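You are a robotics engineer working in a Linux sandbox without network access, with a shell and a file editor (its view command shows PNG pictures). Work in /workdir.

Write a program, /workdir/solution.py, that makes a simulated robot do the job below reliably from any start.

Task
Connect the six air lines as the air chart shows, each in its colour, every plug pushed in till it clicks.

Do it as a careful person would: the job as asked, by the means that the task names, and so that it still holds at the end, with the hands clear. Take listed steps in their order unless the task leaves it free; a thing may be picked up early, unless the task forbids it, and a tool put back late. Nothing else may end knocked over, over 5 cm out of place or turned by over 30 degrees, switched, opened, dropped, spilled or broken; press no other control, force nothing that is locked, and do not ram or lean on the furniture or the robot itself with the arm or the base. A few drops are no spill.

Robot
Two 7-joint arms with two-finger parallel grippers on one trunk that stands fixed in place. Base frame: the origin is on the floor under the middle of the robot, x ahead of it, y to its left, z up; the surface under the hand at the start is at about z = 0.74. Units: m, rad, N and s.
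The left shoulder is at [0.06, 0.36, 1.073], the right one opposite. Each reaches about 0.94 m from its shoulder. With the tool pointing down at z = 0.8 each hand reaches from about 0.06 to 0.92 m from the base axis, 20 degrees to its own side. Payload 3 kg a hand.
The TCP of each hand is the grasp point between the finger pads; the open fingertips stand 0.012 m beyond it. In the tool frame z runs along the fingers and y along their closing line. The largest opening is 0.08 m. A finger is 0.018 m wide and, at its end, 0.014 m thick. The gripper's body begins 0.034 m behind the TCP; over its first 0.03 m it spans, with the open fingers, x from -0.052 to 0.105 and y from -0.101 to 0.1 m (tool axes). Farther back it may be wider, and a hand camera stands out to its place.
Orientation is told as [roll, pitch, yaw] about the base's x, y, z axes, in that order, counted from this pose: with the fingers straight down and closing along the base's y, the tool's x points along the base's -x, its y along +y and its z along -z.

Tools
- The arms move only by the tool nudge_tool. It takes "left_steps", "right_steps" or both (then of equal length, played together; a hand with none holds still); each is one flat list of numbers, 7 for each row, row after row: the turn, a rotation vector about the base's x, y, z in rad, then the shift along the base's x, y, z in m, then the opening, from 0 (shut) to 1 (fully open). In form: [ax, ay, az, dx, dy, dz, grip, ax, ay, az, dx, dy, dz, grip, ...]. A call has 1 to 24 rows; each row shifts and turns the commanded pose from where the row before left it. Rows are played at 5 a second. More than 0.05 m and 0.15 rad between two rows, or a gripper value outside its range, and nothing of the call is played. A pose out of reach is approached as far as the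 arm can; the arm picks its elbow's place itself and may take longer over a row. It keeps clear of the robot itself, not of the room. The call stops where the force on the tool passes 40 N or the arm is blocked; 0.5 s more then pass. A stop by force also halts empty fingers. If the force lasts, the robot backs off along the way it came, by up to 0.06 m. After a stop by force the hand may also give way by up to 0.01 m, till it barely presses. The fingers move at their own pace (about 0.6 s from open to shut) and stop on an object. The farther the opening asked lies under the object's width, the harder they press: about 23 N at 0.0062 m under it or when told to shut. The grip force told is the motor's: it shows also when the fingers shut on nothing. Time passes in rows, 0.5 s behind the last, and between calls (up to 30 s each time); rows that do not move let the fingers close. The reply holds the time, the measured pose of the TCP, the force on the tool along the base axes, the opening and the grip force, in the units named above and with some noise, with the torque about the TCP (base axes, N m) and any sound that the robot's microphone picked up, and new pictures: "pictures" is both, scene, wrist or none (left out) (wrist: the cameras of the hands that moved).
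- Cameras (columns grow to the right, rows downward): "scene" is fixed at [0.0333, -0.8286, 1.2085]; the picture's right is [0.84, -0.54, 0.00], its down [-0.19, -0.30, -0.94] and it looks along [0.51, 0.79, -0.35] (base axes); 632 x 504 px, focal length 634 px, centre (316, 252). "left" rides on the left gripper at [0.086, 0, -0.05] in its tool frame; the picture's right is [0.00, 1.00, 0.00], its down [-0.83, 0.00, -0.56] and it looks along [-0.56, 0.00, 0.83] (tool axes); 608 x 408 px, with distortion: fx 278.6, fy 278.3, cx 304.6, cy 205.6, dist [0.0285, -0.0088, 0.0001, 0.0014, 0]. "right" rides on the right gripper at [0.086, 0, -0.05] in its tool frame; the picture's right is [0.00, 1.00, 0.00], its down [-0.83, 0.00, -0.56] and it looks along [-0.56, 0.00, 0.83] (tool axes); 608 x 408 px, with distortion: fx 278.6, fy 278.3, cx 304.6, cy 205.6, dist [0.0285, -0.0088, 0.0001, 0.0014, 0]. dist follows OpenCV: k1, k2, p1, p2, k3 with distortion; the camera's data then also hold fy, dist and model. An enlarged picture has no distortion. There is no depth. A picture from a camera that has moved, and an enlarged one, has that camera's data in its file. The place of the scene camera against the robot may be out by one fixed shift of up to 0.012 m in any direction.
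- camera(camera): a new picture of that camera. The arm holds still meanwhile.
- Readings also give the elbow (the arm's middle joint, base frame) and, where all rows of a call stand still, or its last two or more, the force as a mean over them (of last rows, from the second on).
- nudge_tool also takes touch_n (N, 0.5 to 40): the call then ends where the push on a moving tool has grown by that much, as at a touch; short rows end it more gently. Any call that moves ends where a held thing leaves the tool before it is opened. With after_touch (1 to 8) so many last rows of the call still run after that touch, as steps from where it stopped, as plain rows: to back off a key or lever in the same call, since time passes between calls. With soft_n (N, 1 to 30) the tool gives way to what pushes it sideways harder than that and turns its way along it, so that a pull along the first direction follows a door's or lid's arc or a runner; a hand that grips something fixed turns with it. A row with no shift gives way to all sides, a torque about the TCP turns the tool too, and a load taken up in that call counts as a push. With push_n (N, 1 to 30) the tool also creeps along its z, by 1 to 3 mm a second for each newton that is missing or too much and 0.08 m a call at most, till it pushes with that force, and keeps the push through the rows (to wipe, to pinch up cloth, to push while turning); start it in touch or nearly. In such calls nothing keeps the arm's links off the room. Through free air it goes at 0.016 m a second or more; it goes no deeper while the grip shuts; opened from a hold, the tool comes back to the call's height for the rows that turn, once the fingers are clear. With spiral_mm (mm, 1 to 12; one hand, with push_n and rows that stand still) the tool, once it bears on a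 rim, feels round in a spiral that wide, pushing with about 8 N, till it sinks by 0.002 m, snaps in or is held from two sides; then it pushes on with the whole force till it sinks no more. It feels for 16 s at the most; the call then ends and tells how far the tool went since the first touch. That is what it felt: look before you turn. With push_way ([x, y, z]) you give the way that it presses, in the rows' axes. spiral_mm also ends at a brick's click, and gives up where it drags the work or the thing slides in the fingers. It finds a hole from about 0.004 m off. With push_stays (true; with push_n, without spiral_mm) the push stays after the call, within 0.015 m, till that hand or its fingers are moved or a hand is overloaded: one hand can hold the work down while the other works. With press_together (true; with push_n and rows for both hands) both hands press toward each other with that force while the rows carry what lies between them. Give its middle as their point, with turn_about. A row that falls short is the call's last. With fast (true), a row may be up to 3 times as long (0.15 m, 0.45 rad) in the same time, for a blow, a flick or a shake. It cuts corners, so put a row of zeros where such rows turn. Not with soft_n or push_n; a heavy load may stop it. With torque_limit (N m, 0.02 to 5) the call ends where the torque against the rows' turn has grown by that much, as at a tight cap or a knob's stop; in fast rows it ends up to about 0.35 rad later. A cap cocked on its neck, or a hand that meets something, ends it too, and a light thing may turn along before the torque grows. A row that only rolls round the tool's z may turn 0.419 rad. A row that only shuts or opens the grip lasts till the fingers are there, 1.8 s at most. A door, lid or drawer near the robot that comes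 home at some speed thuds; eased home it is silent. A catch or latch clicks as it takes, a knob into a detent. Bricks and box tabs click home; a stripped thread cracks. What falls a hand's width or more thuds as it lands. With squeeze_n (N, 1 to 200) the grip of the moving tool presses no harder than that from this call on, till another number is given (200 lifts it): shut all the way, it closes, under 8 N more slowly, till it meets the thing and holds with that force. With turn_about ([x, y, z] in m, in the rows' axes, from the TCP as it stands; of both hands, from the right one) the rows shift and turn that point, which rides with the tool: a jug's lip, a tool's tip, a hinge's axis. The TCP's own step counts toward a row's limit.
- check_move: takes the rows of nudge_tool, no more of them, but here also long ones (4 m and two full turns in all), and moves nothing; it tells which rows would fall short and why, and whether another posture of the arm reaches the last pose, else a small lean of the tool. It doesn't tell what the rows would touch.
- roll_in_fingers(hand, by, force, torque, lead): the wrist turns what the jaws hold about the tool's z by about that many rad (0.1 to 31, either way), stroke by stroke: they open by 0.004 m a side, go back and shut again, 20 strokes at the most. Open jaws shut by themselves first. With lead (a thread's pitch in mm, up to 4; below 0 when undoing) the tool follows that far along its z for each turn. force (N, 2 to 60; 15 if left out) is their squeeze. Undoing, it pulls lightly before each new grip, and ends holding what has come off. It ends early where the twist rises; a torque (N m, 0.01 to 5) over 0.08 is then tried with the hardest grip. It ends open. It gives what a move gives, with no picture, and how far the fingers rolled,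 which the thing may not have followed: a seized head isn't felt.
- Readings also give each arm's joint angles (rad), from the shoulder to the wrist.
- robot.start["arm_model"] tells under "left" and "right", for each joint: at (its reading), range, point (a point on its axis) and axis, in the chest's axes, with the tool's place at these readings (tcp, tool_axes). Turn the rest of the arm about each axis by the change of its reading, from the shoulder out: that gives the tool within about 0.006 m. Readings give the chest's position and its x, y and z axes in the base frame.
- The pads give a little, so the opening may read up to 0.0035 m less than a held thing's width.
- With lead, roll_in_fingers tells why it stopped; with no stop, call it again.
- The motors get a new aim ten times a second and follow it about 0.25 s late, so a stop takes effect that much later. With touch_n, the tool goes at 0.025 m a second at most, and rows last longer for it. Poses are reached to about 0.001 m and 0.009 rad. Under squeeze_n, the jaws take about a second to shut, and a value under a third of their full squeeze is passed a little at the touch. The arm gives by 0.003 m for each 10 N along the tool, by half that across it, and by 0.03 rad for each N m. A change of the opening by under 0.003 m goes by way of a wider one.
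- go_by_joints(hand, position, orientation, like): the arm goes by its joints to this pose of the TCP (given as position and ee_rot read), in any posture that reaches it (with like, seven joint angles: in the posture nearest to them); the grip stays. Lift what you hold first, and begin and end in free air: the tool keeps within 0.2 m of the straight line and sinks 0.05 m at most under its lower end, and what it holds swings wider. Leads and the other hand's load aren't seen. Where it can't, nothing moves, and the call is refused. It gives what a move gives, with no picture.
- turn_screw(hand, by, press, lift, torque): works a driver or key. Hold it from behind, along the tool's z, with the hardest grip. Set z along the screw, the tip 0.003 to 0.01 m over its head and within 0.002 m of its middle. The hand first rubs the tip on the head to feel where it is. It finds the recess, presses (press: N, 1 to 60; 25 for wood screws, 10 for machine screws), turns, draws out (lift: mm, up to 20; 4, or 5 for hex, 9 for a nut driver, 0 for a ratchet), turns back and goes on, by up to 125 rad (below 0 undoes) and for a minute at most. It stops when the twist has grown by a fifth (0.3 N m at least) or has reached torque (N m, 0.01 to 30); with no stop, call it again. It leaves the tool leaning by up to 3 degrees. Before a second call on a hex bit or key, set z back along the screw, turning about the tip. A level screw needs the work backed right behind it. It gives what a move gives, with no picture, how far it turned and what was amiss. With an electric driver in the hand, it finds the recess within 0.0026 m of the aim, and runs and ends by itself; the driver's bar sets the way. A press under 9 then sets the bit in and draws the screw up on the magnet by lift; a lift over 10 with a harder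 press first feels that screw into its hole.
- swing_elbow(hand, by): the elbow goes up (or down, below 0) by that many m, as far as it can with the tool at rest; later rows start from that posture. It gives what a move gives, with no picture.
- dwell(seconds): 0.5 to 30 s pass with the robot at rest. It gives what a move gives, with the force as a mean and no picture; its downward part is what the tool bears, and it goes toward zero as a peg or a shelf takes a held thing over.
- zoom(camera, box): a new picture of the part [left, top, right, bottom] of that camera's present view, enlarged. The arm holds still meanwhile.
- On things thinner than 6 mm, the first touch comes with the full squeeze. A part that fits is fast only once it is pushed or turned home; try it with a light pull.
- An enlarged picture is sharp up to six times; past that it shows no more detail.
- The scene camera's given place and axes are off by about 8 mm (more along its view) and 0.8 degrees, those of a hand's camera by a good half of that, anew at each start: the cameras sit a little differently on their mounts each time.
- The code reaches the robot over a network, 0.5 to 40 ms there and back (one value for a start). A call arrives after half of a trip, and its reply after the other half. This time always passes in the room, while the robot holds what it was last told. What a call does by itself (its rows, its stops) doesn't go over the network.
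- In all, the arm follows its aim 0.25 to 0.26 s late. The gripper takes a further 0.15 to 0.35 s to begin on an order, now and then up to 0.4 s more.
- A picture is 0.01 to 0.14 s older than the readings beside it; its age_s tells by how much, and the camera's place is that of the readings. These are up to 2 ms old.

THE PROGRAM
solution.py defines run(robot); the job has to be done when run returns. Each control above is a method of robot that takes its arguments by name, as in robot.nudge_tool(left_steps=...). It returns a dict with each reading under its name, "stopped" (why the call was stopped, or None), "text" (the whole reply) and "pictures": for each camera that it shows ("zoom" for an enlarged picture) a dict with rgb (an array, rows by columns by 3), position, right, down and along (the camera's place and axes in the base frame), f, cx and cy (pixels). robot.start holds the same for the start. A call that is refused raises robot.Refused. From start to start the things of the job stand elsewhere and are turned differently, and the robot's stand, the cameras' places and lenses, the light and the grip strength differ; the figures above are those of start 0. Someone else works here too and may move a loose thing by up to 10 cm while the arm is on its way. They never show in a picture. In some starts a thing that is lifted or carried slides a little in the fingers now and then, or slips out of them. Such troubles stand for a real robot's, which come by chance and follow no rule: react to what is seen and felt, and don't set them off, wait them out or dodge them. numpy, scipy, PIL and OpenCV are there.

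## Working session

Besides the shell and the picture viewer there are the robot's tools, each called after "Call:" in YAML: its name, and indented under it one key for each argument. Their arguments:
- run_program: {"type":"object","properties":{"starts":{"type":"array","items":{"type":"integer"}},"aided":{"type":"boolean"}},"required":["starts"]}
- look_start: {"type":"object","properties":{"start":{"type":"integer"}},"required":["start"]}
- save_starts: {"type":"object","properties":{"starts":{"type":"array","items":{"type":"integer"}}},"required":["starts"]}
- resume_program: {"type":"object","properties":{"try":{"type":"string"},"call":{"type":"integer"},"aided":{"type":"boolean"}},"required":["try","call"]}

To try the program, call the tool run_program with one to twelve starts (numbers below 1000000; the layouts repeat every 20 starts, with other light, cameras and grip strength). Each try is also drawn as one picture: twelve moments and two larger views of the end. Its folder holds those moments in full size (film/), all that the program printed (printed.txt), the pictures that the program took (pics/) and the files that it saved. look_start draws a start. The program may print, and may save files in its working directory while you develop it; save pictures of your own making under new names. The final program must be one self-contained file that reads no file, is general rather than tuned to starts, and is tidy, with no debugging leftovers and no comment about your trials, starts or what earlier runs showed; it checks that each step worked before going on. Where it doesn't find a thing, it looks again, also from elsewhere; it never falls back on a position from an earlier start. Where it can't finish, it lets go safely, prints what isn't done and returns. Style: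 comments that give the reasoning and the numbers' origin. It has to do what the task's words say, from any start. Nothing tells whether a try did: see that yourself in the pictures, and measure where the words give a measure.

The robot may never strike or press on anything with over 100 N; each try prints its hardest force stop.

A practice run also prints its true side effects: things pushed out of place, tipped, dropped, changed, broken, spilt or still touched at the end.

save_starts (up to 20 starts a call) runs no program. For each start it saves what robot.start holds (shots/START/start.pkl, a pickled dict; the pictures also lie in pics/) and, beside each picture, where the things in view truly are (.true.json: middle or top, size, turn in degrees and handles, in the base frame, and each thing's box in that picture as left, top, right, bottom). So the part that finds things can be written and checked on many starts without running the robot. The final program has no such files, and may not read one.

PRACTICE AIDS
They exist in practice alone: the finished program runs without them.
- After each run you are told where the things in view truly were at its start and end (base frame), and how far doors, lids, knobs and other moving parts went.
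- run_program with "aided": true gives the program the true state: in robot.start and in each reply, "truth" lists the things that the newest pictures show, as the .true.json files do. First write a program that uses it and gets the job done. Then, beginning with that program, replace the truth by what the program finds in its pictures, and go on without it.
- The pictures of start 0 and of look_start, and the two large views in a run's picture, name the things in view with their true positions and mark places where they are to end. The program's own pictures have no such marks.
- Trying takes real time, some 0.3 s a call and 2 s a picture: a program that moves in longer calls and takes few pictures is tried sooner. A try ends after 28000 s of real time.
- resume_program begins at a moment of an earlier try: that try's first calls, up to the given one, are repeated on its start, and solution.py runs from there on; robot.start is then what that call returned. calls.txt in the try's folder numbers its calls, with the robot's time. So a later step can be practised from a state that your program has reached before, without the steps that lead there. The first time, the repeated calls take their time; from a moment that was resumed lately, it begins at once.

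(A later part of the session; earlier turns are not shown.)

View /workdir/v/w.png

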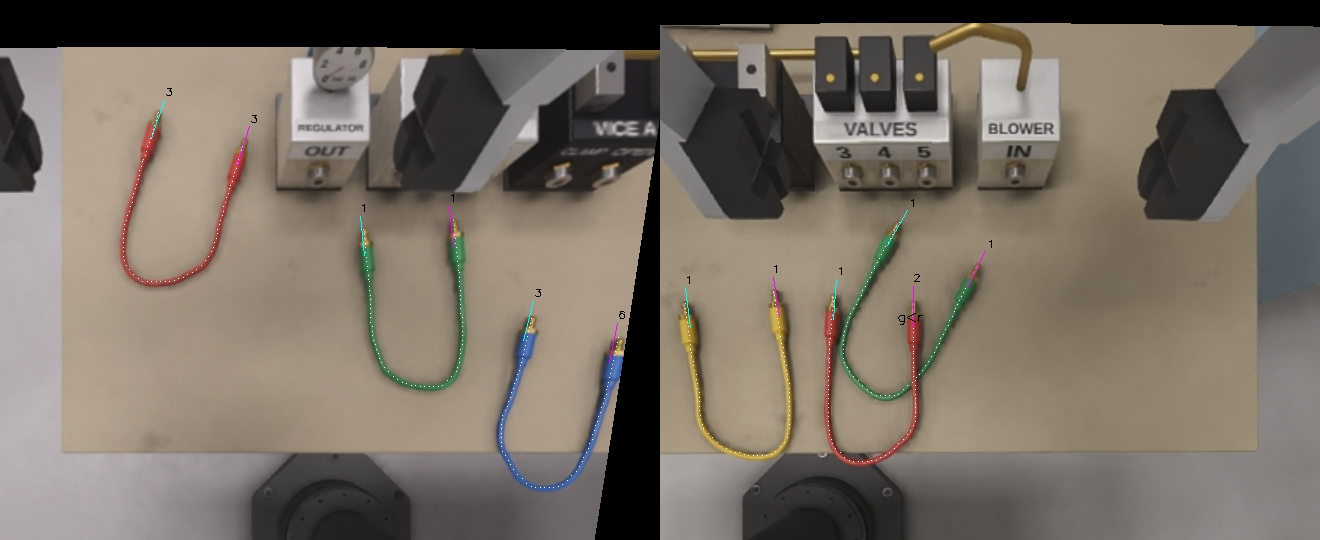

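```bash
cd /workdir; cat build.sh; wc -l src/*.py; cat src/1_head.py src/2_view.py
```

```text
#!/bin/bash
cd /workdir; cat src/[1-5]*.py > core.py
if [ "$1" = final ]; then cp core.py solution.py; else cat core.py src/9_dev.py > solution.py; echo "DEV_INHAND = ${1:-False}" >> solution.py; fi
python -m py_compile solution.py
   74 src/1_head.py
  354 src/2_view.py
  147 src/3_hand.py
  312 src/4_job.py
   74 src/9_dev.py
  961 total
"""Connect six air lines to the ports of a pneumatic test bench.

All geometry is in the bench frame: origin on the bench top under the middle of the row
of port mouths, x into the ports, y along the row to the robot's left, z up; m, rad, N.
"""
import cv2
import numpy as np
from scipy import ndimage
from scipy.optimize import least_squares
from scipy.sparse import csr_matrix
from scipy.sparse.csgraph import dijkstra
from scipy.spatial.transform import Rotation

# ---- The equipment. Sizes are triangulated from hand-camera pictures of the parts; where
# ---- the equipment stands is measured anew on every run.
PORT_Y = {"REGULATOR OUT": .350, "P": .269, "1": .235, "2": .201,
          "VICE A CLAMP": .129, "VICE A OPEN": .085, "VICE B CLAMP": -.085, "VICE B OPEN": -.129,
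          "3": -.201, "4": -.235, "5": -.269, "BLOWER IN": -.350}
PORT_Z = .0352
PORTS = np.array([[0, y, PORT_Z] for y in PORT_Y.values()])
BORE_R = .004
BLOCK_FACE, BLOCK_TOP, BLOCKS_END = .013, .070, .390
BENCH_FRONT, BENCH_SIDE = -.253, .600
BENCH_TOP = .74                      # in the base frame, from the robot's description

# The air chart, row by row: valve port, colour of the line, where it goes to.
CHART = [("P", "blue", "REGULATOR OUT"), ("1", "red", "VICE A CLAMP"), ("2", "green", "VICE A OPEN"),
         ("4", "red", "VICE B CLAMP"), ("3", "green", "VICE B OPEN"), ("5", "yellow", "BLOWER IN")]

# A plug along its axis, from its middle: boot, coloured sleeve, brass hexagon, brass nipple.
BOOT_END, SLEEVE_END, HEX_END, NIPPLE_END, TIP = -.025, -.018, .007, .012, .025
HOSE_R, BOOT_R, SLEEVE_R, NIPPLE_R = .003, .0043, .0065, .003

# A colour as (log R/G, log G/B) less that of the bench top, which cancels light and colour cast.
TINTS = {"red": (.70, -.05), "green": (-.62, .24), "blue": (-.48, -.58), "yellow": (.08, .70)}
BRASS = (.11, .42)

# ---- The hand. An upright hand is used throughout: tilted, its camera would sweep the hoses.
GRIP_AT = -.009         # the 18 mm fingers on the rear of the sleeve keep the hand off the solenoids
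GRIP_DEPTH = .0065      # TCP over the plug's axis: the fingertips stop 1 mm over the bench
NOSE = TIP - GRIP_AT    # the plug's tip ahead of the TCP
OPEN = .024             # 5 mm to spare on either side of a sleeve
AJAR = .019             # lets go between ports 34 mm apart without touching the neighbours
SHOULDER = {"left": np.array([.06, .36]), "right": np.array([.06, -.36])}
REACH = .76             # level distance from the shoulder; the upright hand's limit is 0.79
UPRIGHT = np.diag([-1., 1., -1.])
CAMERA_AT, CAMERA_AXIS = np.array([.086, 0, -.05]), np.array([-.562, 0, .827])


class Mishap(Exception):
    """A step did not work; the job takes a new look and goes on."""


class Stuck(Exception):
    """The job cannot go on."""


def heading(yaw):
    return np.array([np.cos(yaw), np.sin(yaw), 0.])


def turned(xy, yaw):
    c, s = np.cos(yaw), np.sin(yaw)
    return np.asarray(xy) @ np.array([[c, s], [-s, c]])


def unit(v):
    return v / np.maximum(np.linalg.norm(v, axis=-1, keepdims=True), 1e-9)


def grid(*axes):
    return np.stack(np.meshgrid(*axes, indexing="ij"), -1)


# ---------------------------------------------------------------- pictures

def chroma(rgb):
    log = np.log(np.asarray(rgb, np.float32) + 6)       # the 6 keeps grain in the dark colourless
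    return np.stack([log[..., 0] - log[..., 1], log[..., 1] - log[..., 2]], -1)


class View:
    """A hand-camera picture, placed in the bench frame by its hand's calibration."""

    def __init__(self, picture, hand):
        self.hand, self.data = hand, picture
        self.rgb = np.asarray(picture["rgb"], np.float32)
        self.grey = self.rgb.mean(2)
        u, _, v = np.linalg.svd(np.array([picture[k] for k in ("right", "down", "along")], float).T)
        self.axes = u @ v
        self.tints = {}

    def pose(self, calibration=None):
        """The camera's place and axes in the bench frame."""
        c = self.hand.calibration if calibration is None else calibration
        to_bench = Rotation.from_euler("z", -c[3]).as_matrix()
        place = np.asarray(self.data["position"]) + self.axes @ c[4:7]
        return to_bench @ (place - c[:3]), to_bench @ self.axes @ Rotation.from_rotvec(c[7:]).as_matrix()

    def project(self, points, calibration=None):
        place, axes = self.pose(calibration)
        p, d = (points - place) @ axes, self.data
        depth = np.maximum(p[..., 2], 1e-3)
        x, y = p[..., 0] / depth, p[..., 1] / depth
        k1, k2, p1, p2, _ = d.get("dist", np.zeros(5))
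        r2 = np.minimum(x * x + y * y, 3)
        gain = 1 + k1 * r2 + k2 * r2 * r2
        x, y = (x * gain + 2 * p1 * x * y + p2 * (r2 + 2 * x * x),
                y * gain + 2 * p2 * x * y + p1 * (r2 + 2 * y * y))
        # cx and cy count from the picture's corner, array indices from the first pixel's middle.
        return np.stack([d["cx"] - .5 + d["f"] * x, d["cy"] - .5 + d.get("fy", d["f"]) * y], -1)

    def sample(self, image, points, outside=0.):
        uv = self.project(points)
        return ndimage.map_coordinates(image, [uv[..., 1], uv[..., 0]], order=1, cval=outside)

    def colours(self, points):
        return np.stack([self.sample(self.rgb[..., k], points, np.nan) for k in range(3)], -1)

    def tint(self, name):
        """How much each pixel has that colour, 0 to 1. Brass counts as a pale yellow."""
        if name not in self.tints:
            want = np.array(BRASS if name == "brass" else TINTS[name], np.float32)
            c = chroma(cv2.GaussianBlur(self.rgb, (0, 0), .6)) - self.hand.bench_tint
            along = c @ unit(want)
            cosine = along / np.maximum(np.linalg.norm(c, axis=2), 1e-6)
            self.tints[name] = (np.clip((along / np.linalg.norm(want) - .25) / .4, 0, 1)
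                                * np.clip((cosine - .75) / .12, 0, 1)).astype(np.float32)
        return self.tints[name]


# ---------------------------------------------------------------- finding the ports

def find_row(views):
    """Rough place (x, y, yaw) of the port row, from the two black vices on the light bench."""
    side = np.array([1, -1, 1])
    front = grid([BLOCK_FACE], np.linspace(.07, .145, 6), [.012, .055]).reshape(-1, 3)
    top = grid([.02, .035], np.linspace(.07, .145, 4), [BLOCK_TOP]).reshape(-1, 3)
    light = np.array([[-.012, .075, 0], [-.012, .11, 0], [-.012, .145, 0], [.03, .01, 0], [.02, .195, .066],
                      [.02, .235, .066], [.02, .275, .066], [.02, .33, .066], [.02, .37, .066]])
    dark, light = np.vstack([front, top, front * side, top * side]), np.vstack([light, light * side])
    places = grid(np.arange(.40, .85, .005), np.arange(-.3, .3, .005), [0.]).reshape(-1, 1, 3)
    darkness = [np.clip(2.2 - 4 * v.grey / np.median(v.grey), 0, 1) for v in views]

    def mean_darkness(points):
        seen = np.array([v.sample(d, places + points, np.nan) for v, d in zip(views, darkness)])
        count = np.isfinite(seen).sum(0)
        return np.where(count > 0, np.nansum(seen, 0) / np.maximum(count, 1), .4).mean(1)

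    best = (-1,)
    for yaw in np.arange(-.3, .301, .025):
        turn = Rotation.from_euler("z", yaw)
        score = mean_darkness(turn.apply(dark)) - mean_darkness(turn.apply(light))
        best = max(best, (score.max(), *places[score.argmax(), 0, :2], yaw))
    return best[1:] if best[0] > .45 else None


def find_bores(view):
    """Pixel of each port's bore that the view shows, by port number.

    Seen on the plane of the mouths a port is a dark disc in a light ring. The whole row is
    matched first, which tells the ports apart, and then each disc's edge is fitted.
    """
    step, half = .0005, 14
    ys, zs = np.arange(-.40, .40, step), PORT_Z + np.arange(-.04, .04, step)
    plane = grid([0.], ys, zs)[0]
    flat = view.sample(view.grey, plane, np.nan)
    radius = np.linalg.norm(grid(*[np.arange(-half, half + 1) * step] * 2), axis=2)
    disc = np.clip((radius - BORE_R) / .0008 + .5, 0, 1).astype(np.float32)
    match = cv2.matchTemplate(np.nan_to_num(flat), disc, cv2.TM_CCOEFF_NORMED,
                              mask=(radius < .0072).astype(np.float32))
    match = np.pad(np.nan_to_num(match, posinf=0, neginf=0), half)
    match[ndimage.maximum_filter(np.isnan(flat), 2 * half + 1)] = 0
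    near = ndimage.maximum_filter(np.clip(match - .6, 0, None), 11)
    rows = np.round((PORTS[:, 1] - ys[0]) / step).astype(int)
    votes = ndimage.gaussian_filter(sum(near[r - 44:r + 45] for r in rows), 2)
    shift, column = np.unravel_index(votes.argmax(), votes.shape)
    angles, radii = np.arange(32) * np.pi / 16, np.arange(.002, .006, .0001)
    spokes = np.stack([0 * angles, np.cos(angles), np.sin(angles)], 1)
    circle = np.c_[spokes[:, 1:], np.ones(32)]
    found = {}
    for port, row in enumerate(rows + shift - 44):
        corner = np.array([row - 10, max(column - 10, 0)])
        window = match[corner[0]:row + 11, corner[1]:column + 11]
        if window.max() < .75:
            continue
        centre = plane[tuple(corner + np.unravel_index(window.argmax(), window.shape))].copy()
        for _ in range(2):
            profiles = view.sample(view.grey, centre + spokes[:, None] * radii[:, None])
            rise = np.clip(ndimage.gaussian_filter1d(profiles, 2, axis=1, order=1), 0, None) ** 2
            edge = rise @ radii / (rise.sum(1) + 1e-9)
            fit = np.linalg.lstsq(circle, edge, rcond=None)[0]
            centre[1:] += fit[:2]
        if np.std(circle @ fit - edge) < .0002:
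            found[port] = view.project(centre)
    return found


def calibrate(hand, views):
    """Fit the bench's place and the camera's true seat on the hand to the bores in many views.

    The seat is off by several mm, a bore forgives 1 mm. Returns whether the fit holds.
    """
    for _ in range(2):          # the second round finds the bores on the right plane
        sightings = [(v, b) for v in views for b in [find_bores(v)] if len(b) >= 2]
        if len(sightings) < 4:
            return False

        def misses(c):
            pixels = [(v.project(PORTS[list(b)], c) - list(b.values())).ravel() for v, b in sightings]
            return np.concatenate(pixels + [c[4:7] / .05, c[7:] / .05])

        fit = least_squares(misses, hand.calibration, loss="soft_l1", x_scale=.01)
        fit = least_squares(misses, fit.x, loss="cauchy", f_scale=.3, x_scale=.01)
        hand.calibration = fit.x
    return np.mean(np.abs(fit.fun[:-6]) < .6) > .8 and np.abs(fit.x[4:7]).max() < .025


# ---------------------------------------------------------------- finding plugs and lines

def plug_marks():
    """What a picture should show on and beside a plug.

    Columns: place along the axis, offset toward the camera, offset sideways, whether brass
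    (else the line's colour) is looked for, whether it should be there, weight.
    """
    marks = []

    def on(first, last, radius, angles, brass, there, weight):
        points = [(s, radius * np.cos(a), radius * np.sin(a))
                  for s in np.arange(first, last, .002) for a in np.radians(angles)]
        marks.extend((*p, brass, there, weight / len(points)) for p in points)

    def beside(first, last, offsets, brass, weight):
        points = [(s, 0, sign * t) for s in np.arange(first, last, .002) for t in offsets for sign in (1, -1)]
        marks.extend((*p, brass, 0, weight / len(points)) for p in points)

    on(SLEEVE_END + .001, HEX_END, SLEEVE_R, (-66, -45, 0, 45, 66), 0, 1, .30)
    on(BOOT_END - .008, SLEEVE_END, HOSE_R, (0,), 0, 1, .08)
    on(HEX_END + .001, NIPPLE_END, SLEEVE_R, (-45, -15, 15, 45), 1, 1, .14)
    on(TIP - .007, TIP - .001, NIPPLE_R, (-25, 25), 1, 1, .10)
    beside(SLEEVE_END + .001, HEX_END, (.0072, .0085), 0, .14)
    beside(BOOT_END - .002, SLEEVE_END - .001, (.0058,), 0, .09)
    beside(NIPPLE_END + .005, TIP, (.0055,), 1, .09)
    beside(TIP + .002, TIP + .008, (.001,), 1, .06)
    return np.array(marks)


PLUG_MARKS = plug_marks()


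def plug_misses(view, colour, poses, marks=PLUG_MARKS):
    """Weighted differences between a view and plugs at poses (x, y, z, yaw, rise)."""
    poses = np.atleast_2d(poses)
    yaw, rise = poses[:, 3], poses[:, 4]
    axis = np.stack([np.cos(yaw) * np.cos(rise), np.sin(yaw) * np.cos(rise), np.sin(rise)], 1)
    across = unit(np.cross(axis, view.pose()[0] - poses[:, :3]))
    points = poses[:, None, :3] + marks[:, :3] @ np.stack([axis, np.cross(across, axis), across], 1)
    brass = marks[:, 3] > 0
    seen = np.empty(points.shape[:2])
    seen[:, brass] = view.sample(view.tint("brass"), points[:, brass])
    seen[:, ~brass] = view.sample(view.tint(colour), points[:, ~brass])
    return (seen - marks[:, 4]) * np.sqrt(marks[:, 5] / marks[:, 5].sum())


class Plug:
    def __init__(self, colour, pose, misfit=0., port=None):
        self.colour, self.misfit, self.port = colour, misfit, port
        self.centre, self.yaw, self.rise = np.array(pose[:3]), pose[3], pose[4]
        self.axis = heading(self.yaw) * np.cos(self.rise) + [0, 0, np.sin(self.rise)]
        self.pose = np.array(pose)

    def at(self, s):
        return self.centre + s * self.axis


def find_plugs(view, colour, low, high):
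    """The plugs of that colour lying between two corners, best first, taken to lie flat."""
    places = grid(np.arange(low[0], high[0], .003), np.arange(low[1], high[1], .003), [SLEEVE_R]).reshape(-1, 3)
    places = places[view.sample(view.tint(colour), places) > .5]
    if not len(places):
        return []
    poses = np.array([(*p, yaw, 0) for p in places for yaw in np.radians(np.arange(-180, 180, 12))])
    misfit = np.concatenate([(plug_misses(view, colour, part, PLUG_MARKS[::2]) ** 2).sum(1)
                             for part in np.array_split(poses, len(poses) // 4000 + 1)])
    plugs = []
    while misfit.min() < .30 and len(plugs) < 12:
        pose = poses[misfit.argmin()]
        misfit[np.linalg.norm(poses[:, :2] - pose[:2], axis=1) < .011] = 1
        fit = least_squares(lambda d: plug_misses(view, colour, pose + [d[0] - 1, d[1] - 1, 0, 30 * (d[2] - 1), 0])[0],
                            np.ones(3), diff_step=2e-4, x_scale=.002, max_nfev=15)
        d = fit.x - 1
        plugs.append(Plug(colour, pose + [d[0], d[1], 0, 30 * d[2], 0], 2 * fit.cost))
    kept = []
    for plug in sorted(plugs, key=lambda p: p.misfit):
        if plug.misfit < .22 and all(np.linalg.norm(plug.centre - k.centre) > .012 for k in kept):
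            kept.append(plug)
    return kept


def locate_plug(views, guess):
    """The full pose of the plug nearest to a guess, from two close views; None if it isn't there."""
    colour, rays, yaws = guess.colour, [], []
    for view in views:
        found = [p for p in find_plugs(view, colour, guess.centre[:2] - .05, guess.centre[:2] + .05)
                 if np.cos(p.yaw - guess.yaw) > .7]
        if not found:
            return None
        plug = min(found, key=lambda p: np.linalg.norm(p.centre - guess.centre))
        rays.append((view.pose()[0], unit(plug.centre - view.pose()[0])))
        yaws.append(plug.yaw)
    across = [np.eye(3) - np.outer(d, d) for _, d in rays]
    centre = np.linalg.solve(sum(across), sum(a @ place for a, (place, _) in zip(across, rays)))
    start, scale = np.array([*centre, yaws[-1], 0]), np.array([1, 1, 1, 30, 30])
    fit = least_squares(lambda d: np.concatenate([plug_misses(v, colour, start + scale * (d - 1))[0] for v in views]),
                        np.ones(5), diff_step=1e-4, x_scale=.002, max_nfev=30)
    plug = Plug(colour, start + scale * (fit.x - 1), 2 * fit.cost / len(views))
    return plug if plug.misfit < .2 and 0 < plug.centre[2] < .05 else None


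class Line:
    """An air line: its plugs (the left one first, if both show), its course, what lies on it."""

    def __init__(self, plugs, course):
        self.colour, self.plugs, self.course = plugs[0].colour, plugs, course
        self.loose = all(p.port is None for p in plugs)
        self.under = []
        self.plugs.sort(key=self.side)

    def side(self, plug):
        """+1 if the rest of the line lies to this plug's left, else -1."""
        return 1 if turned(self.course.mean(0) - plug.centre[:2], -plug.yaw)[1] > 0 else -1


class Scene:
    """The bench from above, put together from one view of each hand."""
    LOW, HIGH, CELL = np.array([-.34, -.66]), np.array([.20, .66]), .0015

    def __init__(self, views, filled):
        self.views = views
        cells = grid(*(np.arange(a, b, self.CELL) for a, b in zip(self.LOW, self.HIGH)), [HOSE_R])[:, :, 0]
        self.xy = cells[..., :2]
        left = self.xy[..., 1] > 0
        # The blocks carry brass and the chart has all four colours.
        bench = (self.xy[..., 0] < .012) | (np.abs(self.xy[..., 1]) > BLOCKS_END + .015)
        self.maps = {c: bench * np.where(left, *(v.sample(v.tint(c), cells) for v in views)) for c in TINTS}
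        self.lines = []
        for colour in TINTS:
            plugged = [Plug(colour, (-NIPPLE_END, PORT_Y[port], PORT_Z, 0, 0), port=port)
                       for port, c in filled.items() if c == colour]
            self.lines += self.join(plugged + self.loose_plugs(colour, filled))
        for line in self.lines:
            line.under = [other for other in self.lines if self.covers(other, line)]

    def cell(self, xy):
        index = np.round((np.asarray(xy) - self.LOW) / self.CELL).astype(int)
        return tuple(np.moveaxis(np.clip(index, 0, np.array(self.xy.shape[:2]) - 1), -1, 0))

    def shown_at(self, point):
        """Where a point above the bench appears on the map."""
        eye = self.views[0 if point[1] > 0 else 1].pose()[0]
        return (eye + (point - eye) * (HOSE_R - eye[2]) / (point[2] - eye[2]))[:2]

    def loose_plugs(self, colour, filled):
        found = (find_plugs(self.views[0], colour, (self.LOW[0], -.03), self.HIGH)
                 + find_plugs(self.views[1], colour, self.LOW, (self.HIGH[0], .03)))
        plugs = []
        for plug in sorted(found, key=lambda p: p.misfit):
            x, y = plug.centre[:2]
            on_bench = x > BENCH_FRONT - .04 and abs(y) < BENCH_SIDE + .02 and (x < 0 or abs(y) > BLOCKS_END)
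            taken = [p.centre[:2] for p in plugs] + [self.shown_at(np.array([s, PORT_Y[port], PORT_Z]))
                                                     for port in filled for s in (-.005, -.02)]
            if on_bench and all(np.linalg.norm(plug.centre[:2] - t) > .012 for t in taken):
                plugs.append(plug)
        return plugs

    def join(self, plugs):
        """Pair plugs of one colour by the cheapest way along that colour, under others if need be."""
        if not plugs:
            return []
        own, any_colour = self.maps[plugs[0].colour], np.max(list(self.maps.values()), 0)
        usable = ndimage.binary_dilation(any_colour > .3, iterations=4)
        cost = np.where(own > .4, 2 - ndimage.gaussian_filter(own, 1.5), np.where(any_colour > .4, 5, 15))
        number = np.full(own.shape, -1)
        number[usable] = np.arange(usable.sum())
        pairs = [(number, np.roll(number, step, (0, 1)), np.hypot(*step)) for step in ((1, 0), (0, 1), (1, 1), (1, -1))]
        edges = np.concatenate([np.c_[a[ok], b[ok], cost[ok] * length * self.CELL]
                                for a, b, length in pairs for ok in [(a >= 0) & (b >= 0)]])
        graph = csr_matrix((edges[:, 2], edges[:, :2].T.astype(int)), shape=[usable.sum()] * 2)
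        places = self.xy[usable]
        ends = [np.linalg.norm(places - self.shown_at(p.at(BOOT_END)), axis=1).argmin() for p in plugs]
        far, before = dijkstra(graph, directed=False, indices=ends, return_predecessors=True)
        lines, free = [], set(range(len(plugs)))
        links = [(far[i, ends[j]] + plugs[i].misfit + plugs[j].misfit, i, j) for i in free for j in free if i < j]
        for length, i, j in sorted(links):
            # A hose is 0.26 m long, and costs about 1.3 per m where it is in plain view.
            if i in free and j in free and .15 < far[i, ends[j]] < .75:
                way = [ends[j]]
                while way[-1] != ends[i]:
                    way.append(before[i, way[-1]])
                free -= {i, j}
                lines.append(Line([plugs[i], plugs[j]], np.vstack([self.body(plugs[j]), places[way], self.body(plugs[i])])))
        for i in sorted(free, key=lambda k: plugs[k].misfit):
            # Its mate is hidden, unless this is just a plug-like spot on a line already known.
            known = [line.course for line in lines if line.colour == plugs[i].colour]
            if plugs[i].port or not known or np.linalg.norm(np.vstack(known) - plugs[i].centre[:2], axis=1).min() > .012:
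                hose = places[(far[i] < .45) & (own[usable] > .7)][::6]
                lines.append(Line([plugs[i]], np.vstack([self.body(plugs[i]), hose])))
        return lines

    def body(self, plug):
        return np.array([self.shown_at(plug.at(s)) for s in np.arange(BOOT_END, TIP, self.CELL)])

    def covers(self, upper, lower):
        """Whether one line lies across another: where they meet, its colour is the one seen."""
        if upper.colour == lower.colour:
            return False
        gaps = np.linalg.norm(lower.course[:, None] - upper.course, axis=2).min(1)
        meet = self.cell(lower.course[gaps < .004])
        if not len(meet[0]):
            return False
        brass = np.zeros(len(meet[0]), bool)
        if upper.colour == "yellow":            # the lower line's own brass is no sign of a cover
            for plug in lower.plugs:
                brass |= np.linalg.norm(self.xy[meet] - plug.at(.016)[:2], axis=1) < .012
        return np.sum((self.maps[upper.colour][meet] > self.maps[lower.colour][meet] + .3) & ~brass) >= 2
```

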